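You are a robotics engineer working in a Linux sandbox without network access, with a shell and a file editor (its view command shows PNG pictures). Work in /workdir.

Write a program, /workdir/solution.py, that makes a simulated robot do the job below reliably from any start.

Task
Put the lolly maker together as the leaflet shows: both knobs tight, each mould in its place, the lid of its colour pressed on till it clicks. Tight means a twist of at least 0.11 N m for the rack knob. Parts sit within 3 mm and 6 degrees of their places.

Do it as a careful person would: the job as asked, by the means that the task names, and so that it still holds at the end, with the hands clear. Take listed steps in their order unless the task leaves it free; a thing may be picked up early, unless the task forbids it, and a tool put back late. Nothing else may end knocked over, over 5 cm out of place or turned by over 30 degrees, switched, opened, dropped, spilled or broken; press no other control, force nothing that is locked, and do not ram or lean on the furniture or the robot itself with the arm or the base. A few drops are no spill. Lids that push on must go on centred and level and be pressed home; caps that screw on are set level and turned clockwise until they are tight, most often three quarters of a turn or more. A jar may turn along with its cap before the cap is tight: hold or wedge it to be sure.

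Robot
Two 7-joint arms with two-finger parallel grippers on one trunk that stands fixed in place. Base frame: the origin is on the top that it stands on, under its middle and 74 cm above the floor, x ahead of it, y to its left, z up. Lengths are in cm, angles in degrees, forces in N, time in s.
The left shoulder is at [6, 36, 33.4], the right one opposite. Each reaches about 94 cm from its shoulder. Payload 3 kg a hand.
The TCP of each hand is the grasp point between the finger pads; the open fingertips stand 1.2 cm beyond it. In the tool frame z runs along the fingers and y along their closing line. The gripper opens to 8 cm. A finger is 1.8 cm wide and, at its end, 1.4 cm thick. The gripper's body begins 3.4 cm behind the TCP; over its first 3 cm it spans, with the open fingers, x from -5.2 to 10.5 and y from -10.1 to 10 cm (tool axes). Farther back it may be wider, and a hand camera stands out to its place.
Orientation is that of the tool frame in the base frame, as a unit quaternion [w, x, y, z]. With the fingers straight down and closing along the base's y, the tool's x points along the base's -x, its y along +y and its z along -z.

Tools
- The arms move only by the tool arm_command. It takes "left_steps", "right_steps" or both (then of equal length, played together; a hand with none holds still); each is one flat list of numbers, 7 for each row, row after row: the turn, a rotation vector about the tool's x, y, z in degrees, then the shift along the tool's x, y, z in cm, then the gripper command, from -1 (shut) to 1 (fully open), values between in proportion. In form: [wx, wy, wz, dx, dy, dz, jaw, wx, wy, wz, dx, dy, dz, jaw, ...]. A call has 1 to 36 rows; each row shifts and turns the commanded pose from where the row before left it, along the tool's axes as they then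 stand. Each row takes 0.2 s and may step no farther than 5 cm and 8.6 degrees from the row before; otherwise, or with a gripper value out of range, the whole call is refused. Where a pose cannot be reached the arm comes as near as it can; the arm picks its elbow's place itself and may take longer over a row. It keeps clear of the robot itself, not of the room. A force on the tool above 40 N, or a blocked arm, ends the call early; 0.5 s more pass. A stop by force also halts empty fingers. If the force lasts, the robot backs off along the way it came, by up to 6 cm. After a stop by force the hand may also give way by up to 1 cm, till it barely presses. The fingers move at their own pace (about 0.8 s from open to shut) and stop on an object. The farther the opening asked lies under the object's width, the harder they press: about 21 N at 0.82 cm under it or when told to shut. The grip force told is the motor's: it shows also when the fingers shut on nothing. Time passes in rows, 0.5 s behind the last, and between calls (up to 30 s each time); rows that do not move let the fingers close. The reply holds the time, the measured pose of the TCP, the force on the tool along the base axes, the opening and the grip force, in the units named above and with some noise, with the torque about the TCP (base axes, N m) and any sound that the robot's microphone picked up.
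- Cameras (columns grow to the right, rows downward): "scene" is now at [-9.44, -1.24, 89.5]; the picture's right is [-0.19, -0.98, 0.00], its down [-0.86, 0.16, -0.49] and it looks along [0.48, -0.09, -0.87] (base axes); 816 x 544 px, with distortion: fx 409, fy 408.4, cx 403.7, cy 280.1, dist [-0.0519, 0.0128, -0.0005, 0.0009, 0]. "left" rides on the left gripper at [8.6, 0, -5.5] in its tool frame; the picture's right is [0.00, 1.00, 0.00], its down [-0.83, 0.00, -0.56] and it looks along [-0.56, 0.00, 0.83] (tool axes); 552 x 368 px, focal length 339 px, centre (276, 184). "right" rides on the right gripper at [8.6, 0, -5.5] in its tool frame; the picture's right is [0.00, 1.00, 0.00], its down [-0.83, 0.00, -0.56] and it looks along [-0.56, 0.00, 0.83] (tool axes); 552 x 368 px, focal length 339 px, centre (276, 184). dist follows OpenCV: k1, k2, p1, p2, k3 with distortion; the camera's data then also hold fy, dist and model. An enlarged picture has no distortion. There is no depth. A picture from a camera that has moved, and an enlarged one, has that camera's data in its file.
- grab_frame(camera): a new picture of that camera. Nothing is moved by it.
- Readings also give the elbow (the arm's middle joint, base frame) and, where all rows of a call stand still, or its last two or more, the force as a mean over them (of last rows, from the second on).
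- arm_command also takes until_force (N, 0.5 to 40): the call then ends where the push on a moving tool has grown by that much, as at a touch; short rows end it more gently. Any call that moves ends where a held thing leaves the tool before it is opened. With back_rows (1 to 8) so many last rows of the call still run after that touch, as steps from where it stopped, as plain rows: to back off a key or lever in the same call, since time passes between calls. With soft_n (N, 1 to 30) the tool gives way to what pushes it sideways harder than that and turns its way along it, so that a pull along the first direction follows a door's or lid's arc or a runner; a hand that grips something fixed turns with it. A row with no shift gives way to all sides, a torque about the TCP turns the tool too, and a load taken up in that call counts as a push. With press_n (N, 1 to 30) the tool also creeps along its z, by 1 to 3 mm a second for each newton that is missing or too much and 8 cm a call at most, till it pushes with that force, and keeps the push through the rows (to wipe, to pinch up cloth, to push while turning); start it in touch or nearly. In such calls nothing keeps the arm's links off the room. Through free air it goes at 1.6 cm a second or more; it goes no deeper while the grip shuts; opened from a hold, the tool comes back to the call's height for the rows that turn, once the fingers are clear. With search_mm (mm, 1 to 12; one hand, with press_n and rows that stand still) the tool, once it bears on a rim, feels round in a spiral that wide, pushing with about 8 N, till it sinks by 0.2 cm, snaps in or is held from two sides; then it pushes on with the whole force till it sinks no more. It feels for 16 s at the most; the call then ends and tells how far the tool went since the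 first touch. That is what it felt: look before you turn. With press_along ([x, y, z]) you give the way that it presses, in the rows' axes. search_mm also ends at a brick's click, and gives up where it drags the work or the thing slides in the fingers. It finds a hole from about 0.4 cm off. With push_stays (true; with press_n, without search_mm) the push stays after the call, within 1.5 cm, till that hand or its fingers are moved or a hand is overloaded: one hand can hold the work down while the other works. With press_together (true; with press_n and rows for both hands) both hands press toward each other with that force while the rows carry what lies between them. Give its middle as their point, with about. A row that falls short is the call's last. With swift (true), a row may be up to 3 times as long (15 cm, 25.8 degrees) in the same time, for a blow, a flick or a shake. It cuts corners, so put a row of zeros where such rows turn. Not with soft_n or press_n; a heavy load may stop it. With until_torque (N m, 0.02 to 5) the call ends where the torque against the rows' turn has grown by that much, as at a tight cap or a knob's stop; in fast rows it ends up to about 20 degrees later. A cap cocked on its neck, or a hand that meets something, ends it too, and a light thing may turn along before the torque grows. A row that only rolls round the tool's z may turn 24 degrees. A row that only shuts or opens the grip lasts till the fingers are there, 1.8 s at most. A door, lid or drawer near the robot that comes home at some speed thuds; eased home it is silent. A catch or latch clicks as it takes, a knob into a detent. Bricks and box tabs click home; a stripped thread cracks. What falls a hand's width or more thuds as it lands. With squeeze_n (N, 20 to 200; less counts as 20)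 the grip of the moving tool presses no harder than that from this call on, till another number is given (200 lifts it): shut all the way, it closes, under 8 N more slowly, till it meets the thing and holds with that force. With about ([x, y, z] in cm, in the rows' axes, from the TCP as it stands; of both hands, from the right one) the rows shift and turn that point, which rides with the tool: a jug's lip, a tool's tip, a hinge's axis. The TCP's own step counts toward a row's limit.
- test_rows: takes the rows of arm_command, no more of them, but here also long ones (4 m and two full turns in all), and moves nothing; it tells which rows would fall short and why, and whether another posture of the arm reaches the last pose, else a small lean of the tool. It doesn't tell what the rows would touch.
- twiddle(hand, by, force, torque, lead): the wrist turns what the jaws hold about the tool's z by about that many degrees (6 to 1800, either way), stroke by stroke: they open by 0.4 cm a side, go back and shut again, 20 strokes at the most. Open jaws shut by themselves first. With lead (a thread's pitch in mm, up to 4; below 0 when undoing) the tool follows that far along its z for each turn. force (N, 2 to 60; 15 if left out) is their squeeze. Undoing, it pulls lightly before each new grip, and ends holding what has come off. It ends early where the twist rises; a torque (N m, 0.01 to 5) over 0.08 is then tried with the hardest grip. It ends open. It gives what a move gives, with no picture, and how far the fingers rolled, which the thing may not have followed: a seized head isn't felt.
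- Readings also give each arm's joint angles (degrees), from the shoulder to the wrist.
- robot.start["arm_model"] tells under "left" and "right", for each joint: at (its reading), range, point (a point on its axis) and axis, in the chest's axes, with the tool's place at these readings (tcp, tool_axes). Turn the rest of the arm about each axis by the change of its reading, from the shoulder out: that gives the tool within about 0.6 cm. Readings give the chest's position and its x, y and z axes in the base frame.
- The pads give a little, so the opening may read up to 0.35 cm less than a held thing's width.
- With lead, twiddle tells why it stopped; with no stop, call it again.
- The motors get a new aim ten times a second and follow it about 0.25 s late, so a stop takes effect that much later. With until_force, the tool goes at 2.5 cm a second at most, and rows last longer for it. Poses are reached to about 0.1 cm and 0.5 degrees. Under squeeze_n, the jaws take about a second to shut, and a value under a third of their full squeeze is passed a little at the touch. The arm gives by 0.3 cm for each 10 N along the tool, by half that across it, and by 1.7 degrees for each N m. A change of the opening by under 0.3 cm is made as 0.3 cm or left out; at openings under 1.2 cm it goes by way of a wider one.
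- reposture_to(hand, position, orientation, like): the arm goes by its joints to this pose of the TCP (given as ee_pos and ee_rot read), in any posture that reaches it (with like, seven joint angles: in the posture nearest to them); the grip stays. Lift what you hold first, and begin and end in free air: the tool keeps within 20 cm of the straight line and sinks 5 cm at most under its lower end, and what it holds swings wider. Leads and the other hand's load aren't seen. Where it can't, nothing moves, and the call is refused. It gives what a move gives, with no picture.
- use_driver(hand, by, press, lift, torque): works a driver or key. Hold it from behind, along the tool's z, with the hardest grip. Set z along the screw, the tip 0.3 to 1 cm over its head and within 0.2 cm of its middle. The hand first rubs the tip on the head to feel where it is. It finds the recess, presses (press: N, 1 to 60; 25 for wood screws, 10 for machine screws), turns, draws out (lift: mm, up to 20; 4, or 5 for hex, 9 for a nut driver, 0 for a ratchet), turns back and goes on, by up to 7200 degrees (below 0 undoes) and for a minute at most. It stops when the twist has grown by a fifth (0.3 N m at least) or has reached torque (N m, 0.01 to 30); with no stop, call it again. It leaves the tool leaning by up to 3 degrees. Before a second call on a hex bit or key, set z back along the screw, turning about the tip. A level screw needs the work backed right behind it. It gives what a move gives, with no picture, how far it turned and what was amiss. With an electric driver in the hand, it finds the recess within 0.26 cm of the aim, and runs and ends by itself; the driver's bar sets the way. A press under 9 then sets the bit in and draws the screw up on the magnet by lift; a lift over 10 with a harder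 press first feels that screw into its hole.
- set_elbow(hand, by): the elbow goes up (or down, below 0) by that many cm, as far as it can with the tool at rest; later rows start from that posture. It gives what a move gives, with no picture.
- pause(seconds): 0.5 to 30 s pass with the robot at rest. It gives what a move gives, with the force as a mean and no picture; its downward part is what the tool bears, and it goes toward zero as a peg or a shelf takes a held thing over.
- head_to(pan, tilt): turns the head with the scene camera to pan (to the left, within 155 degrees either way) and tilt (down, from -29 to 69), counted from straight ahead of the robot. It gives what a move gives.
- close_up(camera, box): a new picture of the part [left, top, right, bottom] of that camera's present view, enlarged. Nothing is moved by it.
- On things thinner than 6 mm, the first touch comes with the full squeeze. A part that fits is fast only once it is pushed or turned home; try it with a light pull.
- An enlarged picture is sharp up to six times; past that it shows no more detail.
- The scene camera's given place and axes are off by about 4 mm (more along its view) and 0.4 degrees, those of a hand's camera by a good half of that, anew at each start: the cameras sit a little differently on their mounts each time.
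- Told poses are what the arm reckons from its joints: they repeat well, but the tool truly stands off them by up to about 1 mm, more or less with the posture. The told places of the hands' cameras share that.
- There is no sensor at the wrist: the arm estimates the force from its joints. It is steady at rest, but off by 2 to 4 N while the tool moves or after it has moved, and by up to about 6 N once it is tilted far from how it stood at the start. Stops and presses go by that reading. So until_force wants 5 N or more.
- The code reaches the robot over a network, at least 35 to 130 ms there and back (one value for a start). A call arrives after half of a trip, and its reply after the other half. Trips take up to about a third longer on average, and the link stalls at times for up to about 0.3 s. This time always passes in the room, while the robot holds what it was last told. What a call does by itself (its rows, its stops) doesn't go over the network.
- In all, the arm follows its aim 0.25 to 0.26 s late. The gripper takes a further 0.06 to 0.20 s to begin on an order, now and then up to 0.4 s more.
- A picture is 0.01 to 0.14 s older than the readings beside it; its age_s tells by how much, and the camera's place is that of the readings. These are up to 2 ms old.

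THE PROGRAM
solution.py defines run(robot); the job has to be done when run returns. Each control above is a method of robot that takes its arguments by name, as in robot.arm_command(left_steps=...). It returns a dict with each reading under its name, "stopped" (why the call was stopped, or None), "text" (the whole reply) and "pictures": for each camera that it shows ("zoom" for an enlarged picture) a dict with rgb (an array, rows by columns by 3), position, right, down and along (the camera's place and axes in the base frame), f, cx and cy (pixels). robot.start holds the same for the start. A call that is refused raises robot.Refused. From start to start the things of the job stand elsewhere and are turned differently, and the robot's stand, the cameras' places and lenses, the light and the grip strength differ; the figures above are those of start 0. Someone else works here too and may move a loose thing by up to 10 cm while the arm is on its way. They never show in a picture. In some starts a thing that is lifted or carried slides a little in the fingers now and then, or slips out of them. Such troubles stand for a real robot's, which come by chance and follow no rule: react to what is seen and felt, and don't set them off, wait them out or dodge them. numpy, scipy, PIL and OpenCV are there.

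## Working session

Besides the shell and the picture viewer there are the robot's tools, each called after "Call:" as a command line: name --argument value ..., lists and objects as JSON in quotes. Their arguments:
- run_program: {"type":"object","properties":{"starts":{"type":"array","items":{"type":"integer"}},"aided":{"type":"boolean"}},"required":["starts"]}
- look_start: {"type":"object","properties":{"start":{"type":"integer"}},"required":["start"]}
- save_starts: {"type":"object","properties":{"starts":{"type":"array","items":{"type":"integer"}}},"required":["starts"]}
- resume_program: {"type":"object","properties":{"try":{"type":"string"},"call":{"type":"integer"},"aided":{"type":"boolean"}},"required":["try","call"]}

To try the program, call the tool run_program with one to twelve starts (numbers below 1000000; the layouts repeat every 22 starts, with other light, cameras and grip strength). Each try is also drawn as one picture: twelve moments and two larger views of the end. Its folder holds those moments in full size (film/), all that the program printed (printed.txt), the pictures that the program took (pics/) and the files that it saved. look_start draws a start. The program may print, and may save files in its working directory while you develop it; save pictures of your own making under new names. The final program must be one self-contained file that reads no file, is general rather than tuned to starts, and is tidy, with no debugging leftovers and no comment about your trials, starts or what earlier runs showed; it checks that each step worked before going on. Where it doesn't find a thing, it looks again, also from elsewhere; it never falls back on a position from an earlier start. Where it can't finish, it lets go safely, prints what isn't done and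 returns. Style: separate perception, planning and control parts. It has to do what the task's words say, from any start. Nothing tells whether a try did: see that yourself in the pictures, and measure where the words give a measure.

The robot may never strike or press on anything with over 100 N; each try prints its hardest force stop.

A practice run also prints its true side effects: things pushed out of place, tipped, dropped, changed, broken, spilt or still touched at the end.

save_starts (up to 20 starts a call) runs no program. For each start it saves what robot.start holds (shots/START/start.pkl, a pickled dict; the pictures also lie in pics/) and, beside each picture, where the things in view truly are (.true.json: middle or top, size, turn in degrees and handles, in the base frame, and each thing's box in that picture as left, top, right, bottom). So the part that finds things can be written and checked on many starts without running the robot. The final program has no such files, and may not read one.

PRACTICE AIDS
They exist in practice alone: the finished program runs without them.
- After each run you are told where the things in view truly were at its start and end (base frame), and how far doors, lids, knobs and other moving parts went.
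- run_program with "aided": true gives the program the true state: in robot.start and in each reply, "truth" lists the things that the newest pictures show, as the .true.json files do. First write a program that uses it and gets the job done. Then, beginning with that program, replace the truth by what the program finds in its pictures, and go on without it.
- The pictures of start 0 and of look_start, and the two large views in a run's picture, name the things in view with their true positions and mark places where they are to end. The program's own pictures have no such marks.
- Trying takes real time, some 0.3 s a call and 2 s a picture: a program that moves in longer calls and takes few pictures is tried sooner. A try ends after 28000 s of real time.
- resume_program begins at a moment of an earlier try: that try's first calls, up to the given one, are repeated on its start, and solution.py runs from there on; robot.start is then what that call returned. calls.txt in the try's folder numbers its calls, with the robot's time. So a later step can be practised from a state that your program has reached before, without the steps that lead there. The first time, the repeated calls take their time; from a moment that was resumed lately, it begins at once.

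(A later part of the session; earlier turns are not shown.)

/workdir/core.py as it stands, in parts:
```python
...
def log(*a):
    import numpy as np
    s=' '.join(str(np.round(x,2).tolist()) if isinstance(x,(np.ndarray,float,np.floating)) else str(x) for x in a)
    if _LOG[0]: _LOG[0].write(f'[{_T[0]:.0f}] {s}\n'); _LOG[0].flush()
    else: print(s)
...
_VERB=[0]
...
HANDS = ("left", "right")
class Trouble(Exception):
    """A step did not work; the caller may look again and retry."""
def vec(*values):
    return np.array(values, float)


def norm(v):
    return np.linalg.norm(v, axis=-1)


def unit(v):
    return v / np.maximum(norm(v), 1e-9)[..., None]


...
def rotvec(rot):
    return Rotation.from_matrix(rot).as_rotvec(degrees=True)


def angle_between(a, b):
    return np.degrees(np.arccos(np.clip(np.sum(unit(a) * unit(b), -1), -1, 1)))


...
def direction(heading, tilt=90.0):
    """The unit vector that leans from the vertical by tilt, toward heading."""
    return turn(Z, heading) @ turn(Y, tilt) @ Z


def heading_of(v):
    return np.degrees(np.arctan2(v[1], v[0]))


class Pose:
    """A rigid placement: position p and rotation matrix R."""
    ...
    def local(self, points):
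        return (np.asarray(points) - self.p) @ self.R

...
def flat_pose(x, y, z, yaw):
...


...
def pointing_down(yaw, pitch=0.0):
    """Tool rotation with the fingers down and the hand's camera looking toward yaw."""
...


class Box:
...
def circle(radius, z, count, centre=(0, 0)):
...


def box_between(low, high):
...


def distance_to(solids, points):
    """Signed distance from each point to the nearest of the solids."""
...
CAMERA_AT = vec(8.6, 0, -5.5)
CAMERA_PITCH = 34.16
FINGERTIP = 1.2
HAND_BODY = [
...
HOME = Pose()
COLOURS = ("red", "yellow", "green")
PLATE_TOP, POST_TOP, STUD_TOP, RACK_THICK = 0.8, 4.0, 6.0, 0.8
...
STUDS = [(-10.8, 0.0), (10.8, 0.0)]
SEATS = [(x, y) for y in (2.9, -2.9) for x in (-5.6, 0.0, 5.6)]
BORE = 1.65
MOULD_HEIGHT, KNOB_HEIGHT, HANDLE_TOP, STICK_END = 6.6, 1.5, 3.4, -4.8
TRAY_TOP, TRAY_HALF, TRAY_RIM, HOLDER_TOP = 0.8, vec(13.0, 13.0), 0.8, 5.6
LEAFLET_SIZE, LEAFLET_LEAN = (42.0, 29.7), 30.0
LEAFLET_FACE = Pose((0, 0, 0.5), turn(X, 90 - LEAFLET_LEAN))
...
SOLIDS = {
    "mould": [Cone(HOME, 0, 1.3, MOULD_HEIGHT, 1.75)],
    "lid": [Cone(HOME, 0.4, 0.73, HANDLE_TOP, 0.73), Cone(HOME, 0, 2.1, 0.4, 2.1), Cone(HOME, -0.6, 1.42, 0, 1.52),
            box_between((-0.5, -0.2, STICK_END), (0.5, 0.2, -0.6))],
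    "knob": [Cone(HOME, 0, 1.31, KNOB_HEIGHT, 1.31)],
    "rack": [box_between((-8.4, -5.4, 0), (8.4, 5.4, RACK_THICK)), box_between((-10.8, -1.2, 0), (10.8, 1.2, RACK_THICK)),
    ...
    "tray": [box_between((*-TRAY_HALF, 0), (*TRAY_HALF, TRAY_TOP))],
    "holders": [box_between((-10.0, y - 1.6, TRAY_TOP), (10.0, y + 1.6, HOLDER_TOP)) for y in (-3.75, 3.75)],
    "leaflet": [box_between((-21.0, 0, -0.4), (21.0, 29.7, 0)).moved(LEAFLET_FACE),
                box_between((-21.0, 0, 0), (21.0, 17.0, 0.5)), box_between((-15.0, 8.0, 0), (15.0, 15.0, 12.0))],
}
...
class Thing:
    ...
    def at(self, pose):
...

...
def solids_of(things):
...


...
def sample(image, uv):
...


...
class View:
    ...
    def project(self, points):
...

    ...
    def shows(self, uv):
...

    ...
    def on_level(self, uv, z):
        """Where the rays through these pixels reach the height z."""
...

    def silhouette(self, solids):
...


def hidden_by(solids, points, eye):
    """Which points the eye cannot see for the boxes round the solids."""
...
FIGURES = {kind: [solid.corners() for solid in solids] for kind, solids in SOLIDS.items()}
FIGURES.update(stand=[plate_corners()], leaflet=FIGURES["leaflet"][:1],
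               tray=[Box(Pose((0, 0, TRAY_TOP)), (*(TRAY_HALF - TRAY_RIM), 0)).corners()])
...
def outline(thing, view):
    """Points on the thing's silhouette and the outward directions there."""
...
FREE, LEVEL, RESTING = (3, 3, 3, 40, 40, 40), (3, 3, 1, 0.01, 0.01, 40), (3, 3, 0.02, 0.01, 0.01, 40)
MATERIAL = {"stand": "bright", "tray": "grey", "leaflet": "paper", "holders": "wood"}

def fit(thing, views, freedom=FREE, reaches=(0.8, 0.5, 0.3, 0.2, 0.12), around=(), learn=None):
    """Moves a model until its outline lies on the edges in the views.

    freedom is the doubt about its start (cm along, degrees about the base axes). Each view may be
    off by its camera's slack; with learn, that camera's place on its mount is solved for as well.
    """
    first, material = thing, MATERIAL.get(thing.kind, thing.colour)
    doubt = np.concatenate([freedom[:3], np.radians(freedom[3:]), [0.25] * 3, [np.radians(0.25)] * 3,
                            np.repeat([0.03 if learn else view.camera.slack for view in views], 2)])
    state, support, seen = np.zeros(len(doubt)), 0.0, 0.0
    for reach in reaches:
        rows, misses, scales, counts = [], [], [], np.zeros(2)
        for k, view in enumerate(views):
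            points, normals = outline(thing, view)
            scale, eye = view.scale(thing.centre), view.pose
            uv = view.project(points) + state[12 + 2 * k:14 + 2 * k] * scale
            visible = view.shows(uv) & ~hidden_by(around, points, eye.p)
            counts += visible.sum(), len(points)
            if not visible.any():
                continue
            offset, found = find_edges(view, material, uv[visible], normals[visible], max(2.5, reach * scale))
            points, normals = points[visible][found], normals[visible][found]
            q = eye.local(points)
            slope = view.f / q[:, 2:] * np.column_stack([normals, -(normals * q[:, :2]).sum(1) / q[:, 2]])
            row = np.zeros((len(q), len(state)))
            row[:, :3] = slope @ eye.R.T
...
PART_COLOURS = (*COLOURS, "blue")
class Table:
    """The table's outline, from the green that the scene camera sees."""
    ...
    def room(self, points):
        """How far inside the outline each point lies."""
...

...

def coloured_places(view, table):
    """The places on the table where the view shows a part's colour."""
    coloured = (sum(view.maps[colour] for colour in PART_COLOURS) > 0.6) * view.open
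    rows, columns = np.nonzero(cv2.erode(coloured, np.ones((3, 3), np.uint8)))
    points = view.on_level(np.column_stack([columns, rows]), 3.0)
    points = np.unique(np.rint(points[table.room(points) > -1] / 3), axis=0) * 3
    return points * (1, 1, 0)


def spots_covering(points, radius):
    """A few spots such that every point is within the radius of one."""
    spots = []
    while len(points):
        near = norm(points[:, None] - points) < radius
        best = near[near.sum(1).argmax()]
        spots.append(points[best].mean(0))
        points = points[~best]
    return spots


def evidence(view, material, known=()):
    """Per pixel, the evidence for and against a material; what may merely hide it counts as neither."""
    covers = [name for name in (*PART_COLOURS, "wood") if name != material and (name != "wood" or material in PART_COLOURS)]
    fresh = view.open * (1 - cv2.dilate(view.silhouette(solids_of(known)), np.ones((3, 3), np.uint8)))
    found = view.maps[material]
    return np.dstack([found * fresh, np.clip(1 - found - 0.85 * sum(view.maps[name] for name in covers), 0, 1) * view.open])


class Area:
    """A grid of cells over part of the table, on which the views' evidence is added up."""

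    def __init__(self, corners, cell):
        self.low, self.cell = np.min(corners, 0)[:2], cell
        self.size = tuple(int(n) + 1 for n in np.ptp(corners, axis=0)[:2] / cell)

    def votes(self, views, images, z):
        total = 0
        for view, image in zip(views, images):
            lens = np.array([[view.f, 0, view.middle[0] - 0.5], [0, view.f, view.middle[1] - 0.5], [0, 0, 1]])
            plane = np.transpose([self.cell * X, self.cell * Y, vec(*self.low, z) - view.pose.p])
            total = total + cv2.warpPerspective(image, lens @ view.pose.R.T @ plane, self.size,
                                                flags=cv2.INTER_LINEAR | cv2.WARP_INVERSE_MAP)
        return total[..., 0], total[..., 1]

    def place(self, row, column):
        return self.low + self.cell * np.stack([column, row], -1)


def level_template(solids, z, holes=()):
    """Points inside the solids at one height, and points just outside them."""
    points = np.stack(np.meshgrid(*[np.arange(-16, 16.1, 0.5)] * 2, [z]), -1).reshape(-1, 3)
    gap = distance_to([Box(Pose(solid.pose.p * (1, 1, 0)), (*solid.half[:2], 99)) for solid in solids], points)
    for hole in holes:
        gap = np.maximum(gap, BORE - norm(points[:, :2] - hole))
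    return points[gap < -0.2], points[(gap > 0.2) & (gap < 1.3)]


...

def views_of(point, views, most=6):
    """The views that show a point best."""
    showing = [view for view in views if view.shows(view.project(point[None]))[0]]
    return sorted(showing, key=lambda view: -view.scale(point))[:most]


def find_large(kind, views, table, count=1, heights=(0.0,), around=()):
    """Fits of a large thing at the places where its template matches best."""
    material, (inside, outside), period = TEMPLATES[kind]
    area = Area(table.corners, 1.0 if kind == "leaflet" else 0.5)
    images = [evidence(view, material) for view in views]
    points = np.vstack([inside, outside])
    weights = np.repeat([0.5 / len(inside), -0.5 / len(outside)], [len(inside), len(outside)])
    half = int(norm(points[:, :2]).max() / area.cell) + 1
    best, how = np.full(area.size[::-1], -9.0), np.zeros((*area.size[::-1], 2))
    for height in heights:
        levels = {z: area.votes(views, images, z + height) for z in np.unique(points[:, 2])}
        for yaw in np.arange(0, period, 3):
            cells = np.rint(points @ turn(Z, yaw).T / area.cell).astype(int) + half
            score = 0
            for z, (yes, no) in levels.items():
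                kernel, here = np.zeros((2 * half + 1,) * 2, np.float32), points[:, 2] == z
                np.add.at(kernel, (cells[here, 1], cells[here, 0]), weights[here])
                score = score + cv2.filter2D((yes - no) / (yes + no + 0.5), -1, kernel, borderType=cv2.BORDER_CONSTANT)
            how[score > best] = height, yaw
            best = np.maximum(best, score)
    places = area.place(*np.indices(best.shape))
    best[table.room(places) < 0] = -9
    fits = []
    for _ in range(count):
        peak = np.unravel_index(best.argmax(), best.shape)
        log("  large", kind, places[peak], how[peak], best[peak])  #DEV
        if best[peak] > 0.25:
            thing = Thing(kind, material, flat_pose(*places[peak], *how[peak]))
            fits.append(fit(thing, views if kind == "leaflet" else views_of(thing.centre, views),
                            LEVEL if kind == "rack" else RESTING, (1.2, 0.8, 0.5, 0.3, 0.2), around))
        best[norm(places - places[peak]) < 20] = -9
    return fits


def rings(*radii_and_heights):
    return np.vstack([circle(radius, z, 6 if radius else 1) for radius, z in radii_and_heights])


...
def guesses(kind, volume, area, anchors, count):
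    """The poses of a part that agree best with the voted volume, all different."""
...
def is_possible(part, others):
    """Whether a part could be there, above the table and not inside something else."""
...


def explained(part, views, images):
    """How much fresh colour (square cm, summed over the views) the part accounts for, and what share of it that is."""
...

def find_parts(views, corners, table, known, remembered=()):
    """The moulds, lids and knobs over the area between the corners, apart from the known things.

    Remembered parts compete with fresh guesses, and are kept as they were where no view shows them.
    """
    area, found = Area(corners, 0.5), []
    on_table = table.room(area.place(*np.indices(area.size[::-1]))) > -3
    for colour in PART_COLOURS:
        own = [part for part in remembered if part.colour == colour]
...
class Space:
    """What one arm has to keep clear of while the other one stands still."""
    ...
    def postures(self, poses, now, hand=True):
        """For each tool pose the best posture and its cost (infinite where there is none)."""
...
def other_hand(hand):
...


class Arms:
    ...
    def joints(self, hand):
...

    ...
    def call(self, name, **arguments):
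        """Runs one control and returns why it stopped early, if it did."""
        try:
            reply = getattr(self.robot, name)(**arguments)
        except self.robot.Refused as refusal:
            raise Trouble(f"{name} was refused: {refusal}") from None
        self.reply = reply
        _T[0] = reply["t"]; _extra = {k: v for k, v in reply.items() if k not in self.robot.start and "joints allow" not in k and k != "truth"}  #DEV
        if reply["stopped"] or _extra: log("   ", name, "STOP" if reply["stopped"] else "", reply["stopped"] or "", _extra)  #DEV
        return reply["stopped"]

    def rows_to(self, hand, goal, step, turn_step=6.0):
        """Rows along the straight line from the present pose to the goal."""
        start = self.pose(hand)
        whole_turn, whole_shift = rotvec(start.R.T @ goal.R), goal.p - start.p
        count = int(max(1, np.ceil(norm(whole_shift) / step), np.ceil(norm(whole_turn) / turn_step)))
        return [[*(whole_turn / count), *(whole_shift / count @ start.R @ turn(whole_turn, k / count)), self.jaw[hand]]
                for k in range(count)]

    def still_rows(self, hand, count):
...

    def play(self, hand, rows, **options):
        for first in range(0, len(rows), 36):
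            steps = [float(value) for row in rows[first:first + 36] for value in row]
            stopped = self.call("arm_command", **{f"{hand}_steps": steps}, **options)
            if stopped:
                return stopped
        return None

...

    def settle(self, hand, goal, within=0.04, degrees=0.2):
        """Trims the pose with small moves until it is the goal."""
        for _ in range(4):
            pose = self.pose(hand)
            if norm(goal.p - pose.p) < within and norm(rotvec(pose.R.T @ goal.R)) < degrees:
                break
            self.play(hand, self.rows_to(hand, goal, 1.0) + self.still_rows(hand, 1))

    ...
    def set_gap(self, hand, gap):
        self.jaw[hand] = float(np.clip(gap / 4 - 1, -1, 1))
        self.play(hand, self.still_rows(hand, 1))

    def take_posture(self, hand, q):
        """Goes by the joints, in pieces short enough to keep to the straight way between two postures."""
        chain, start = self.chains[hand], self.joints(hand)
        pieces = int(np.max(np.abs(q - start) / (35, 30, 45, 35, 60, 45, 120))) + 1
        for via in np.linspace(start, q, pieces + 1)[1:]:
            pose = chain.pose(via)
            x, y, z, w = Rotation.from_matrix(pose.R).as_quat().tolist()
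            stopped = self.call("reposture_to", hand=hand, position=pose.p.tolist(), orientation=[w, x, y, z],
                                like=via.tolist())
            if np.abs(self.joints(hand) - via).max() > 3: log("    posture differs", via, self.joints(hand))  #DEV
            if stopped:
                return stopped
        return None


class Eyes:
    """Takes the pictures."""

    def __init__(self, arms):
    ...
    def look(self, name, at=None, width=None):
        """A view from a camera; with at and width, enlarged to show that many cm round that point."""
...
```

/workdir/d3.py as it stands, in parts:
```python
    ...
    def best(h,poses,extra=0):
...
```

```bash
cd /workdir && python3 - <<'EOF'
s=open('src/05_things.py').read()
s=s.replace("vec(13.0, 13.0), 0.8, 5.6","vec(13.5, 13.0), 0.8, 5.6")
s=s.replace('[box_between((-10.0, y - 1.6, TRAY_TOP), (10.0, y + 1.6, HOLDER_TOP)) for y in (-3.75, 3.75)]','[box_between((-10.0, y - 1.7, TRAY_TOP), (10.0, y + 1.7, HOLDER_TOP)) for y in (0.0, 7.5)]')
s=s.replace("box_between((-21.0, 0, 0), (21.0, 17.0, 0.5)), box_between((-15.0, 8.0, 0), (15.0, 15.0, 12.0))","box_between((-21.0, 0, 0), (21.0, 18.8, 0.5)), box_between((-15.0, 8.0, 0), (15.0, 17.0, 14.0))")
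open('src/05_things.py','w').write(s)

s=open('src/10_views.py').read()
s=s.replace('leaflet=FIGURES["leaflet"][:1]','leaflet=FIGURES["leaflet"][:2]')
s=s.replace('''def fit(thing, views, freedom=FREE, reaches=(0.8, 0.5, 0.3, 0.2, 0.12), around=(), learn=None):''','''def fit(thing, views, freedom=FREE, reaches=(0.8, 0.5, 0.3, 0.2, 0.12), around=(), attached=(), learn=None):''')
s=s.replace('''    freedom is the doubt about its start (cm along, degrees about the base axes). Each view may be
    off by its camera's slack; with learn, that camera's place on its mount is solved for as well.
    """
    first, material = thing, MATERIAL.get(thing.kind, thing.colour)
''','''    freedom is the doubt about its start (cm along, degrees about the base axes). The solids around
    may hide it; attached things, given in its frame, move with it. Each view may be off by its
    camera's slack; with learn, that camera's place on its mount is solved for as well.
    """
    first = thing
''')
s=s.replace('''        for k, view in enumerate(views):
            points, normals = outline(thing, view)
''','''        pieces = [thing, *(other.at(thing.pose @ other.pose) for other in attached)]
        for (k, view), piece in itertools.product(enumerate(views), pieces):
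            points, normals = outline(piece, view)
            material = MATERIAL.get(piece.kind, piece.colour)
''')
s=s.replace('''            visible = view.shows(uv) & ~hidden_by(around, points, eye.p)
''','''            hiding = [*around, *solids_of(other for other in pieces if other is not piece)]
            visible = view.shows(uv) & ~hidden_by(hiding, points, eye.p)
''')
open('src/10_views.py','w').write(s)

s=open('src/12_search.py').read()
a=s.index('def coloured_places'); b=s.index('def spots_covering')
s=s[:a]+'''def coloured_places(view, table, known):
    """The places on the table where the view shows a part's colour that no known thing accounts for."""
    coloured = (sum(view.maps[colour] for colour in PART_COLOURS) > 0.6) * unaccounted(view, known)
    rows, columns = np.nonzero(cv2.erode(coloured, np.ones((3, 3), np.uint8)))
    points = view.on_level(np.column_stack([columns, rows]), 3.0)
    points = np.unique(np.rint(points[table.room(points) > -1] / 3), axis=0) * 3
    return points * (1, 1, 0)


'''+s[b:]
a=s.index('def evidence'); b=s.index('class Area')
s=s[:a]+'''def unaccounted(view, known):
    return view.open * (1 - cv2.dilate(view.silhouette(solids_of(known)), np.ones((5, 5), np.uint8)))


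def evidence(view, material, known=()):
    """Per pixel, the evidence for and against a material; what may merely hide it counts as neither."""
    covers = {*PART_COLOURS, "wood" if material in PART_COLOURS else material} - {material}
    found = view.maps[material]
    against = np.clip(1 - found - 0.85 * sum(view.maps[name] for name in covers), 0, 1)
    return np.dstack([found, against]) * unaccounted(view, known)[..., None]


'''+s[b:]
a=s.index('def level_template'); b=s.index('def views_of')
s=s[:a]+'''def level_template(boxes, z, holes=(), band=99.0):
    """Points at one height inside the boxes (no deeper than band), and points just outside them."""
    points = np.stack(np.meshgrid(*[np.arange(-16.1, 16.1, 0.5)] * 2, [z]), -1).reshape(-1, 3)
    gap = distance_to([Box(Pose(box.pose.p * (1, 1, 0)), (*box.half[:2], 99)) for box in boxes], points)
    gap = np.max([gap, -band - gap, *(BORE - norm(points[:, :2] - hole) for hole in holes)], 0)
    return points[gap < -0.1], points[(gap > 0.3) & (gap < 1.3)]


def leaflet_template():
    def grid(xs, ys):
        return np.array([(x, y, 0.0) for x in xs for y in ys])
    across, beside, heights = range(-20, 21, 2), (-23.5, -22.5, 22.5, 23.5), (3, 12, 21, 28.5)
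    return (np.vstack([LEAFLET_FACE(grid(across, heights)), grid(across, (1, 9, 17.5))]),
            np.vstack([LEAFLET_FACE(grid(across, [31.5])), LEAFLET_FACE(grid(beside, heights)),
                       grid(across, (-1.5, 20.5)), grid(beside, (1, 9, 17.5))]))


# For each large thing: its material, its template, and the angle after which it looks the same.
RIM = level_template(SOLIDS["tray"], TRAY_TOP, band=TRAY_RIM)
TEMPLATES = {"stand": ("white", level_template(SOLIDS["stand"][:1], PLATE_TOP), 180),
             "rack": ("blue", level_template(SOLIDS["rack"][:2], RACK_THICK, SEATS), 180),
             "tray": ("wood", RIM, 180),
             "holders": ("wood", [np.vstack(p) for p in zip(RIM, level_template(SOLIDS["holders"], HOLDER_TOP))], 360),
             "leaflet": ("grey", leaflet_template(), 360)}
ATTACHED = {"holders": [Thing("tray", "wood", HOME)]}


'''+s[b:]
s=s.replace('''def find_large(kind, views, table, count=1, heights=(0.0,), around=()):''','''def find_large(kind, views, table, known=(), heights=(0.0,)):''')
s=s.replace('''    """Fits of a large thing at the places where its template matches best."""''','''    """The fit of a large thing at the place where its template matches best, or None."""''')
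s=s.replace("images = [evidence(view, material) for view in views]\n    points = np.vstack([inside","images = [evidence(view, material, known) for view in views]\n    points = np.vstack([inside")
a=s.index('    fits = []\n    for _ in range(count):\n        peak'); b=s.index('def rings')
s=s[:a]+'''    peak = np.unravel_index(best.argmax(), best.shape)
    log("  large", kind, places[peak], how[peak], best[peak])  #DEV
    if best[peak] < 0.2:
        return None
    thing = Thing(kind, material, flat_pose(*places[peak], *how[peak]))
    return fit(thing, views_of(thing.centre, views), LEVEL if kind == "rack" else RESTING, (1.2, 0.8, 0.5, 0.3, 0.2),
               solids_of(known), ATTACHED.get(kind, ()))


'''+s[b:]
a=s.index('def find_parts')
s=s[:a]+'''def propose(colour, views, images, area, table):
    """Guesses at the parts of one colour, a few for each lump in the voted volume."""
    yes, no = np.swapaxes([area.votes(views, images, z) for z in np.arange(0.25, 11, 0.5)], 0, 1)
    volume = np.maximum((yes - 2.5 * no) / (yes + no + 0.7), -1)
    solid = (volume > 0.2) & (yes > 1.2) & (table.room(area.place(*np.indices(yes.shape[1:]))) > -3)
    labels, count = ndimage.label(solid, np.ones((3, 3, 3)))
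    weights = ndimage.sum(yes, labels, range(1, count + 1))
    lumps = [np.argwhere(labels == k + 1) for k in np.argsort(-weights)[:8] if weights[k] > 15]
    return [Thing(kind, colour, pose) for lump in lumps for kind in (("knob",) if colour == "blue" else ("mould", "lid"))
            for pose in guesses(kind, volume, area, lump[::len(lump) // 1500 + 1], 4)]


def find_parts(views, corners, table, known, remembered=()):
    """The moulds, lids and knobs over the area between the corners, apart from the known things.

    Remembered parts compete with fresh guesses, and are kept as they were where no view shows them.
    """
    area, found = Area(corners, 0.5), []
    for colour in PART_COLOURS:
        own = [part for part in remembered if part.colour == colour]
        tried, fits = [], []

        def fresh_evidence():
            same = [thing for thing in (*known, *found) if thing.colour == colour or thing.kind == "leaflet"]
            return [evidence(view, colour, same) for view in views]

        images = fresh_evidence()
        for _ in range(3):
            before = len(found)
            for guess in own + propose(colour, views, images, area, table):
                if not any(guess.kind == old.kind and norm(guess.centre - old.centre) < 0.6
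                           and angle_between(guess.pose.axis, old.pose.axis) < 10 for old in tried):
                    tried.append(guess)
                    fits.append(fit(guess, views_of(guess.centre, views, 5), around=solids_of([*known, *found])))
            while True:
                rated = [(*explained(f.thing, views, images), f) for f in fits
                         if f.support > 0.3 and is_possible(f.thing, [*known, *found])]
                rated = [(gain * (0.5 + f.support), f) for gain, share, f in rated if gain > 6 and share > 0.4]
                fits = [f for _, f in rated]
                if not rated:
                    break
                found.append(max(rated, key=lambda entry: entry[0])[1].thing)
                if _VERB[0]: _g, _f = max(rated, key=lambda entry: entry[0]); log("  part", _f.thing, _f.thing.centre, "tilt", _f.thing.pose.tilt, "gain", _g, "share", explained(_f.thing, views, images)[1], "sup", _f.support, len(tried))  #DEV
                images = fresh_evidence()
            if len(found) == before:
                break
        found += [part for part in own if is_possible(part, found) and explained(part, views, images)[1] > -0.2]
    return found


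PLAN_PANEL = (5.5, 21.0, 0.0, 9.0)


def read_plan(view, leaflet):
    """The colour for each seat, from the leaflet's drawing of the finished maker from above; or None."""
    left, right, bottom, top = PLAN_PANEL
    step = 0.05
    panel = np.stack(np.meshgrid(np.arange(left, right, step), np.arange(bottom, top, step), [0.0]), -1)[:, :, 0]
    uv = view.project((leaflet.pose @ LEAFLET_FACE)(panel))
    discs = []
    for colour in COLOURS:
        patch = ndimage.binary_fill_holes((sample(view.maps[colour], uv) > 0.5) & view.shows(uv))
        patch = cv2.morphologyEx(patch.astype(np.uint8), cv2.MORPH_OPEN, np.ones((9, 9), np.uint8))
        _, _, stats, middles = cv2.connectedComponentsWithStats(patch)
        discs += [(*(middle * step), colour) for stat, middle in zip(stats[1:], middles[1:])
                  if 1.4 < stat[cv2.CC_STAT_AREA] * step ** 2 < 5.0 and stat[2:4].max() * step < 2.7]
    discs.sort(key=lambda disc: -disc[1])
    rows = [sorted(discs[:3]), sorted(discs[3:])]
    if len(discs) != len(SEATS) or any(np.ptp([disc[1] for disc in row]) > 1.0 for row in rows):
        return None
    return [disc[2] for row in rows for disc in row]


def stripe_side(stand, views):
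    """+1 or -1 for the side of the stand, along its y, that bears the blue stripe; 0 if neither shows it."""
    blue = {}
    for side in (-1, 1):
        band = stand.pose(np.array([(x, 5.85 * side, z) for x in np.arange(-4, 4.1, 0.5) for z in (0.3, 0.4, 0.5)]))
        facing = [view for view in views if unit(stand.pose.local(view.pose.p) - (0, 5.8 * side, 0))[1] * side > 0.2]
        blue[side] = max([(sample(view.maps["blue"], view.project(band)[None]) * view.shows(view.project(band))).mean()
                          for view in facing], default=0.0)
    side = max(blue, key=blue.get)
    log("  stripe", blue)  #DEV
    return side if blue[side] > 0.15 + 2 * blue[-side] else 0
'''
open('src/12_search.py','w').write(s)

s=open('src/30_control.py').read()
a=s.index('    def take_posture')
s=s[:a]+'''    def take_posture(self, hand, q):
        """Goes by the joints, in pieces short enough to keep to the straight way between two postures."""
        chain, start = self.chains[hand], self.joints(hand)
        pieces = int(np.max(np.abs(q - start) / (35, 30, 45, 35, 60, 45, 120))) + 1
        for before, via in itertools.pairwise(np.linspace(start, q, pieces + 1)):
            pose = chain.pose(via)
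            x, y, z, w = Rotation.from_matrix(pose.R).as_quat().tolist()
            try:
                stopped = self.call("reposture_to", hand=hand, position=pose.p.tolist(), orientation=[w, x, y, z],
                                    like=via.tolist())
            except Trouble:
                log("    reposture refused", self.joints(hand), via)  #DEV
                stopped = self.trace(hand, [chain.pose(step) for step in np.linspace(before, via, 4)[1:]])
            if np.abs(self.joints(hand) - via).max() > 15: log("    posture differs", via, self.joints(hand))  #DEV
            if stopped:
                return stopped
        return None
'''
s=s.replace('''    def rows_to(self, hand, goal, step, turn_step=6.0):
        """Rows along the straight line from the present pose to the goal."""
        start = self.pose(hand)
''','''    def rows_to(self, hand, goal, step, start=None, turn_step=6.0):
        """Rows along the straight line from the start, or the present pose, to the goal."""
        start = start or self.pose(hand)
''')
s=s.replace('''    def settle(''','''    def trace(self, hand, poses, step=2.0):
        legs = itertools.pairwise([self.pose(hand), *poses])
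        return self.play(hand, [row for start, goal in legs for row in self.rows_to(hand, goal, step, start)])

    def settle(''')
s=s.replace('''_extra = {k: v for k, v in reply.items() if k not in self.robot.start and "joints allow" not in k and k != "truth"}''','''_extra = {k: v for k, v in reply.items() if k not in self.robot.start and not any(w in k for w in ("joints allow", "truth", "mean", "stopped"))}''')
s=s.replace('''reply["stopped"] or "", _extra)''','''(reply["stopped"] or "").split(";")[0], _extra or "")''')
open('src/30_control.py','w').write(s)
EOF
cat > src/15_world.py <<'EOF'


class World:
    """What is known, at present, about the things on the table."""

    def __init__(self):
        self.table = self.stand = self.leaflet = None
        self.fixtures = []    # the trays and the holders
        self.loose = []       # the rack and the parts that wait their turn
        self.mounted = []     # what has been put on the stand, in the stand's frame
        self.held = {}        # what each hand holds, in its tool frame
        self.unseen = LEAFLET_FACE((0, LEAFLET_SIZE[1], 0))[2] + 0.8    # below this height anything might stand

    def on_stand(self, thing):
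        return thing.at(self.stand.pose @ thing.pose)

    @property
    def standing(self):
        """Everything but the loose and the held things."""
        return [thing for thing in (self.leaflet, self.stand) if thing] + self.fixtures + [*map(self.on_stand, self.mounted)]

    def solids(self, without=()):
        solids = solids_of(thing for thing in self.standing + self.loose if thing not in without)
        return solids + [box_between((-150, -150, -1), (150, 150, self.unseen))] * (self.unseen > 0)

    def count(self, kind, colour=None):
        return sum(thing.kind == kind and colour in (None, thing.colour)
                   for thing in (*self.loose, *self.mounted, *self.held.values()))
EOF
cat > src/32_motion.py <<'EOF'


class Motion:
    """Takes the arms round the things on the table."""

    PARKED = vec(-30, -15, 0, 105, 0, 88, -20)

    def __init__(self, arms, world):
        self.arms, self.world = arms, world

    def space(self, hand, other_q=None, load=None):
        """The room for one arm, with the other one where it is or at other_q."""
        other, chains = other_hand(hand), self.arms.chains
        load = load or self.world.held.get(hand)
        return Space(chains[hand], self.world.solids(), chains[other],
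                     self.arms.joints(other) if other_q is None else other_q, load and balls_round(load))

    def free_space(self, hand):
        """The room for one arm once the other one is parked."""
        return self.space(hand, self.PARKED)

    def go(self, hand, q):
        """Moves one arm to a posture."""
        arms = self.arms
        goal = arms.chains[hand].pose(q)
        for _ in range(3):
            path = self.space(hand).path(arms.joints(hand), q)
            if path is None:
                raise Trouble(f"the {hand} arm finds no way")
            stopped = next(filter(None, (arms.take_posture(hand, via) for via in path)), None)
            if hand in self.world.held and arms.gap(hand) < EMPTY:
                raise Trouble(f"the {self.world.held[hand]} slipped out of the {hand} hand")
            if stopped and "force" in stopped:
                raise Trouble(f"the {hand} arm met something on its way")
            pose = arms.pose(hand)
            if norm(pose.p - goal.p) < 0.7 and norm(rotvec(pose.R.T @ goal.R)) < 3:
                return
        raise Trouble(f"the {hand} arm does not arrive")

    def park(self, hand):
        if np.abs(self.arms.joints(hand) - self.PARKED).max() > 8:
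            self.go(hand, self.PARKED)

    def go_alone(self, hand, q):
        self.park(other_hand(hand))
        self.go(hand, q)

    def best_of(self, hand, poses, extra=0.0):
        """The cost, index and posture of the easiest of the tool poses."""
        q, cost = self.free_space(hand).postures(poses, self.arms.joints(hand))
        cost = cost + extra
        return cost.min(), cost.argmin(), q[cost.argmin()]
EOF
cat >> src/20_kin.py <<'EOF'


def balls_round(thing):
    """Balls (x, y, z, radius) that cover a held thing."""
    if thing.kind == "rack":
        balls = [(x, y, 0.4, 1.4) for x in np.linspace(-7.5, 7.5, 7) for y in np.linspace(-4.5, 4.5, 5)]
        balls += [(*stud, 0.4, 1.5) for stud in STUDS]
    else:
        balls = [(0, 0, z, radius) for z, radius in {"mould": ((1, 1.7), (3.3, 1.8), (5.6, 2.0)), "knob": ((0.75, 1.5),),
                                                     "lid": ((-4.2, 0.8), (-2.5, 0.8), (0.2, 2.1), (2.6, 1.1))}[thing.kind]]
    balls = np.array(balls, float)
    return np.column_stack([thing.pose(balls[:, :3]), balls[:, 3]])


def viewing(target, heading, elevation, distance):
    """The tool pose at which the hand's camera looks down on the target from that distance."""
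    rot = pointing_down(heading, elevation - 90 + CAMERA_PITCH)
    return Pose(target - direction(heading, 90 + elevation) * distance - rot @ CAMERA_AT, rot)


def viewpoints(target, distance, earlier, solids):
    """Tool poses for a look at the target, and a cost for each: clear lines unlike the earlier ones are cheap."""
    ways = [(heading, elevation) for heading in range(0, 360, 30) for elevation in (48, 60, 72, 86)]
    poses = [viewing(target, heading, elevation, distance) for heading, elevation in ways]
    costs = []
    for pose, (_, elevation) in zip(poses, ways):
        eye = pose(CAMERA_AT)
        apart = min([angle_between(eye - target, view.pose.p - target) for view in earlier], default=90)
        costs.append(abs(elevation - 64) / 15 + max(50 - apart, 0) / 8
                     + 8 * hidden_by(solids, target + circle(0.8, 0.5, 4), eye).mean())
    return poses, np.array(costs)
EOF
sed -i 's/^FINGERTIP = 1.2$/FINGERTIP = 1.2\nEMPTY = 0.12    # an opening under this holds nothing/' src/00_base.py
cat > src/40_scout.py <<'EOF'


# ======================================================================
# The job: looking round
# ======================================================================

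class Scout:
    """Moves the cameras about and keeps the world up to date."""

    def __init__(self, eyes, motion):
        self.eyes, self.motion, self.world = eyes, motion, motion.world
        self.plan = None

    @property
    def free_hands(self):
        return [hand for hand in HANDS if hand not in self.world.held]

    def look_from(self, hand, poses, extra=0.0, at=None, width=None):
        """A view from the easiest of the tool poses, as a list that is empty if none can be reached."""
        cost, _, q = self.motion.best_of(hand, poses, extra)
        if not np.isfinite(cost):
            return []
        self.motion.go_alone(hand, q)
        self.motion.arms.rest(hand)
        return [self.eyes.look(hand, at, width)]

    def handiest(self, point, distance):
        def cost(hand):
            return self.motion.best_of(hand, *viewpoints(point, distance, [], self.world.solids()))[0]
        return min(self.free_hands, key=cost)

    def look_round(self, point, hand, distance, count=2, earlier=(), width=None):
        """Views of a point from different sides."""
        views = []
        for _ in range(count):
            choice = viewpoints(point, distance, [*earlier, *views], solids_of(self.world.standing))
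            views += self.look_from(hand, *choice, point if width else None, width)
        return views

    def look_over(self, spots, distance, count, earlier=()):
        spots = [spot + 2.5 * Z for spot in spots]
        hands = [self.handiest(spot, distance) for spot in spots]
        order = sorted(zip(hands, spots), key=lambda entry: (entry[0], entry[1][1]))
        return [view for hand, spot in order
                for view in self.look_round(spot, hand, distance, count, views_of(spot, earlier))]

    def overview(self):
        for hand in HANDS:
            self.motion.park(hand)
        return self.eyes.look("scene")

    def get_bearings(self):
        """Finds the table, the leaflet and the stand, calibrates the cameras and reads the leaflet."""
        world = self.world
        _TAG[0] = "wide"  #DEV
        views = [self.overview()]
        world.table = Table(views[0])
        for spacing in (None, 30):
            if spacing:
                views += self.look_over(world.table.grid(spacing, 8), 52, 1)
            leaflet = find_large("leaflet", views, world.table)
            stand = leaflet and find_large("stand", views, world.table, [leaflet.thing])
            if stand and stand.good and leaflet.support > 0.35:
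                break
        if not stand:
            raise Trouble("the leaflet or the stand is not to be found")
        log("leaflet", leaflet.thing.pose.p, leaflet.thing.pose.yaw, leaflet.support, "stand", stand.thing.pose.p, stand.thing.pose.yaw, stand.support)  #DEV
        world.leaflet, world.stand, world.unseen = leaflet.thing, stand.thing, HOLDER_TOP + 4.2
        _TAG[0] = "cal"  #DEV
        views = self.calibrate("left") + self.calibrate("right")
        _TAG[0] = "leaflet"  #DEV
        self.find_front(views)
        self.read_leaflet()

    def calibrate(self, hand):
        """Learns how a hand's camera sits on its mount, from views of the stand on several sides."""
        world, camera = self.world, self.eyes.cameras[hand]
        for _ in range(3):
            middle, yaw = world.stand.pose.p, world.stand.pose.yaw
            views = []
            for heading, elevation, distance, aside in ((45, 56, 28, 9), (45, 56, 28, -9), (110, 50, 28, 0),
                                                        (200, 80, 36, 0), (290, 54, 27, 0)):
                poses = [viewing(middle + aside * direction(yaw + 135), yaw + heading + more, elevation, distance + farther)
                         for more in (0, -20, 20) for farther in (0, 4, 8)]
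                views += self.look_from(hand, poses, np.arange(len(poses)) * 0.7, middle, 36)
            camera.mount = Pose()
            found = fit(world.stand, views, (3, 3, 0.05, 0.05, 0.05, 40), (1.2, 0.8, 0.5, 0.3, 0.2, 0.12, 0.1), learn=camera)
            log("calibrated", hand, len(views), found.thing.pose.p, found.thing.pose.yaw, found.support, camera.mount.p, rotvec(camera.mount.R))  #DEV
            if found.support > 0.8 and len(views) > 3:
                world.stand, camera.slack = Thing("stand", "white", flat_pose(*found.thing.pose.p[:2], 0, found.thing.pose.yaw)), 0.07
                return views
            camera.mount = Pose()
            self.find_stand([self.overview()])
        return views

    def find_stand(self, views):
        """Finds the stand anew, wherever it has got to; its front is taken to face much as before."""
        world = self.world
        has_rack = any(thing.kind == "rack" for thing in world.mounted)
        found = find_large("rack" if has_rack else "stand", views, world.table, [world.leaflet], (POST_TOP * has_rack,))
        if found:
            pose, before = found.thing.pose, world.stand.pose.yaw
            world.stand = world.stand.at(flat_pose(*pose.p[:2], 0, before + (pose.yaw - before + 90) % 180 - 90))

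    def find_front(self, views):
        """Turns the stand's frame so that its front, the side with the blue stripe, faces along -y."""
        world = self.world
        side = stripe_side(world.stand, views)
        for hand, heading in itertools.product(HANDS, (90, 270)):
            if side:
                break
            middle, yaw = world.stand.pose.p, world.stand.pose.yaw
            views += self.look_from(hand, [viewing(middle, yaw + heading, 38, d) for d in (28, 34, 40)], 0.0, middle, 28)
            side = stripe_side(world.stand, views)
        if not side:
            side = -np.sign(world.leaflet.pose.R[:, 1] @ world.stand.pose.R[:, 1])
            print("The stand's stripe does not show; its front is taken to face the way the leaflet does.")
        if side > 0:
            world.stand = world.stand.at(world.stand.pose @ flat_pose(0, 0, 0, 180))

    def read_leaflet(self):
        world = self.world
        left, right, bottom, top = PLAN_PANEL
        for hand, distance in itertools.product(HANDS[::-1], (36, 46)):
            panel = (world.leaflet.pose @ LEAFLET_FACE)(((left + right) / 2, (bottom + top) / 2, 0))
            ways = [(aside, elevation) for aside in (0, -25, 25) for elevation in (45, 55, 65)]
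            poses = [viewing(panel, world.leaflet.pose.yaw + 90 + aside, elevation, distance) for aside, elevation in ways]
            for view in self.look_from(hand, poses, np.arange(len(ways)) * 0.2):
                found = fit(world.leaflet, [view], (1, 1, 0.02, 0.01, 0.01, 2), (1.2, 0.8, 0.5, 0.3))
                self.plan = read_plan(self.eyes.look(hand, panel, 24), found.thing)
                log("plan", self.plan, found.support, found.thing.pose.p, found.thing.pose.yaw)  #DEV
                if self.plan:
                    return
        raise Trouble("the leaflet cannot be read")

    def missing(self):
        """How many of the job's things are not accounted for."""
        wanted = {("rack", None): 1, ("knob", None): len(STUDS)}
        wanted.update({(kind, colour): self.plan.count(colour) for kind in ("mould", "lid") for colour in COLOURS})
        return sum(max(number - self.world.count(*key), 0) for key, number in wanted.items())

    def survey(self):
        """Looks over the whole table, and on from other places for as long as something is missing."""
        world = self.world
        _TAG[0] = "wide"  #DEV
        wide = self.overview()
        places = np.vstack([coloured_places(wide, world.table, [world.leaflet]), world.stand.pose.p])
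        _TAG[0] = "survey"  #DEV
        scene = self.eyes.look("scene", (places.min(0) + places.max(0)) / 2, 1.1 * norm(np.ptp(places, axis=0)) + 20)
        world.unseen = HOLDER_TOP + 4.2
        views = [scene] + self.look_over(spots_covering(places, 12), 32, 2)
        self.take_stock(views)
        for sweep in (False, True):
            if self.missing():
                known = world.standing + world.loose
                places = np.vstack([coloured_places(view, world.table, known) for view in views])
                spots = world.table.grid(24, 4) if sweep else spots_covering(places, 10)[:6]
                log("missing", self.missing(), "sweep", sweep, np.array(spots))  #DEV
                views += self.look_over(spots, 40 if sweep else 28, 1 if sweep else 2, views)
                self.take_stock(views)
        world.unseen = 0.0

    def take_stock(self, views):
        """Renews the world from views of the whole table; the first view is the scene camera's."""
        world, scene = self.world, self.eyes.cameras["scene"]
        self.find_stand(views)
        if scene.slack > 0.3:
            fit(world.stand, views[:1], (0.03,) * 6, learn=scene)
            scene.slack = 0.25
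        if not world.fixtures:
            for kind in ("holders", "tray"):
                found = find_large(kind, views, world.table, [world.leaflet, *world.fixtures])
                if found:
                    world.fixtures += [found.thing, *(other.at(found.thing.pose) for other in ATTACHED.get(kind, ()))]
        remembered, world.loose = [thing for thing in world.loose if thing.kind != "rack"], []
        if not world.count("rack"):
            found = find_large("rack", views, world.table, [world.leaflet], (0.0, 1.8, POST_TOP))
            if found:
                world.loose.append(fit(found.thing, views_of(found.thing.centre, views), (1, 1, 1, 5, 5, 5)).thing)
        world.loose += find_parts(views, world.table.corners, world.table, world.standing + world.loose, remembered)
        for t in world.fixtures + world.loose: log("  stock", t, t.centre, "tilt", t.pose.tilt, "head", heading_of(t.pose.axis) if t.pose.tilt > 10 else t.pose.yaw)  #DEV
EOF
python3 - <<'EOF'
s=open('/workdir/src/30_control.py').read()
s=s.replace('''    def play(''','''    def rest(self, hand):
        return self.play(hand, self.still_rows(hand, 1))

    def play(''')
s=s.replace('''        self.play(hand, self.still_rows(hand, 1))

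    def take_posture''','''        self.rest(hand)

    def take_posture''')
open('/workdir/src/30_control.py','w').write(s)
EOF
cat > t5.py <<'EOF'
from off import *
import core; core.log=lambda *a:print(*a[1:],end='; ')
for r in ('22','25','26','30','35','36'):
    T,V,c=load(f'runs/019_start{r}'); table=Table(V[0]); sv=[v for v in V if v.tag=='survey']
    L=find_large('leaflet',V[:1],table); S=find_large('stand',V[:1],table,[L.thing])
    lv=[v for v in V if v.tag=='leaflet'][0]; f=fit(L.thing,[lv],(1,1,.02,.01,.01,2),(1.2,.8,.5,.3))
    H=find_large('holders',sv,table,[L.thing]); k=[L.thing,H.thing,Thing('tray','wood',H.thing.pose)]; Y_=find_large('tray',sv,table,k)
    print('\n  ',r,'L',L.thing.pose.p,round(L.thing.pose.yaw,1),'%.2f'%L.support,'L2',f.thing.pose.p,'%.2f'%f.support,'S %.2f H %.2f T %.2f'%(S.support,H.support,Y_.support),read_plan(lv,f.thing),stripe_side(S.thing,[v for v in V if v.tag=='cal']))
import pickle
for n in range(22):
    p=pickle.load(open(f'shots/{n}/start.pkl','rb'))
EOF
./build.py && python3 t5.py
```

```text
leaflet [16.35 29.07] [  0. 231.] 0.4190996587276459; stand [46.85  1.57] [ 0. 39.] 0.6213589310646057; holders [70.85 22.57] [ 0. 48.] 0.35585466027259827; tray [ 26.35 -21.93] [ 0. 45.] 0.28412285447120667; {-1: np.float32(0.0), 1: np.float32(0.0)}; 
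   22 L [14.75 28.62  0.  ] -126.2 0.38 L2 [15.68 28.35 -0.  ] 0.32 S 0.96 H 0.62 T 0.75 None 0
leaflet [26.57 12.09] [ 0. 30.] 0.5320882797241211; stand [44.57  4.09] [ 0. 57.] 0.6180540323257446; holders [71.57 22.09] [ 0. 42.] 0.4856000542640686; tray [ 25.57 -24.41] [ 0. 45.] 0.4446403682231903; {-1: np.float32(0.5726034), 1: np.float32(0.0)}; 
   25 L [27.31 12.81 -0.  ] 30.4 0.77 L2 [27.28 13.73 -0.  ] 0.84 S 0.98 H 0.86 T 0.86 ['red', 'yellow', 'green', 'green', 'red', 'yellow'] -1
leaflet [16.22 30.34] [  0. 219.] 0.4272935092449188; stand [43.22  6.34] [ 0. 36.] 0.6048979163169861; holders [71.72 22.84] [ 0. 45.] 0.5301070213317871; tray [ 27.22 -21.16] [ 0. 45.] 0.5081093311309814; {-1: np.float32(0.67783386), 1: np.float32(0.0)}; 
   26 L [14.35 30.44  0.  ] -140.8 0.75 L2 [14.67 30.06  0.  ] 0.35 S 0.97 H 0.69 T 0.76 None -1
leaflet [21.61 31.14] [  0. 231.] 0.4323437511920929; stand [42.61  5.64] [ 0. 66.] 0.6066107749938965; holders [71.61 22.64] [ 0. 45.] 0.4837411344051361; tray [ 24.61 -17.86] [ 0. 45.] 0.5535879135131836; {-1: np.float32(0.09931441), 1: np.float32(0.0)}; 
   30 L [21.26 32.28  0.  ] -128.5 0.55 L2 [21.29 32.61  0.  ] 0.33 S 0.97 H 0.67 T 0.78 None 0
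leaflet [19.09 25.02] [  0. 228.] 0.4342595338821411; stand [50.09  1.52] [ 0. 60.] 0.6178973913192749; holders [71.59 23.02] [ 0. 42.] 0.47998204827308655; tray [ 26.59 -19.98] [ 0. 48.] 0.40062016248703003; {-1: np.float32(0.0), 1: np.float32(0.0)}; 
   35 L [17.93 25.23 -0.  ] -131.9 0.54 L2 [17.63 25.94  0.  ] 0.34 S 0.98 H 0.70 T 0.80 None 0
leaflet [30.26 13.67] [ 0. 30.] 0.5097671151161194; stand [47.76  5.67] [ 0. 33.] 0.6035735011100769; holders [71.26 22.67] [ 0. 45.] 0.4959753155708313; tray [ 27.26 -20.33] [ 0. 45.] 0.5071584582328796; {-1: np.float32(0.0), 1: np.float32(0.0)}; 
   36 L [29.64 13.82  0.  ] 31.9 0.74 L2 [29.91 14.34  0.  ] 0.62 S 0.96 H 0.81 T 0.79 ['red', 'yellow', 'green', 'green', 'red', 'yellow'] 0
```

```bash
cd /workdir && cat > t5.py <<'EOF'
from off import *
import core; core.log=lambda *a:None
for r in ('22','25','26','30','35','36'):
    T,V,c=load(f'runs/019_start{r}'); table=Table(V[0]); sv=[v for v in V if v.tag=='survey']
    lv=[v for v in V if v.tag=='leaflet'][0]
    L=find_large('leaflet',[V[0],lv],table)
    f=fit(L.thing,[lv],(1,1,.02,.01,.01,2),(1.2,.8,.5,.3))
    L1=fit(L.thing,V[:1],RESTING,(1.2,.8,.5,.3,.2))
    print(r,'L',L.thing.pose.p,round(L.thing.pose.yaw,1),'%.2f'%L.support,'scene only %.2f'%L1.support,'L2',f.thing.pose.p,'%.2f'%f.support,read_plan(lv,f.thing))
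EOF
python3 t5.py
```

```text
22 L [31.94 18.52  0.  ] 53.5 0.79 scene only 0.71 L2 [31.89 18.39  0.01] 0.83 ['red', 'yellow', 'green', 'green', 'red', 'yellow']
25 L [27.23 13.57 -0.  ] 30.5 0.75 scene only 0.85 L2 [27.29 13.76 -0.01] 0.84 ['red', 'yellow', 'green', 'green', 'red', 'yellow']
26 L [15.3  30.64  0.  ] -140.9 0.45 scene only 0.75 L2 [15.36 30.61  0.  ] 0.35 None
30 L [36.09 20.03  0.01] 51.6 0.69 scene only 0.72 L2 [35.73 20.4   0.01] 0.60 ['red', 'yellow', 'green', 'green', 'red', 'yellow']
35 L [31.52 12.49  0.  ] 48.3 0.68 scene only 0.74 L2 [31.11 12.77  0.  ] 0.60 ['red', 'yellow', 'green', 'green', 'red', 'yellow']
36 L [29.9  14.24  0.  ] 31.8 0.69 scene only 0.81 L2 [29.92 14.36  0.  ] 0.62 ['red', 'yellow', 'green', 'green', 'red', 'yellow']
```

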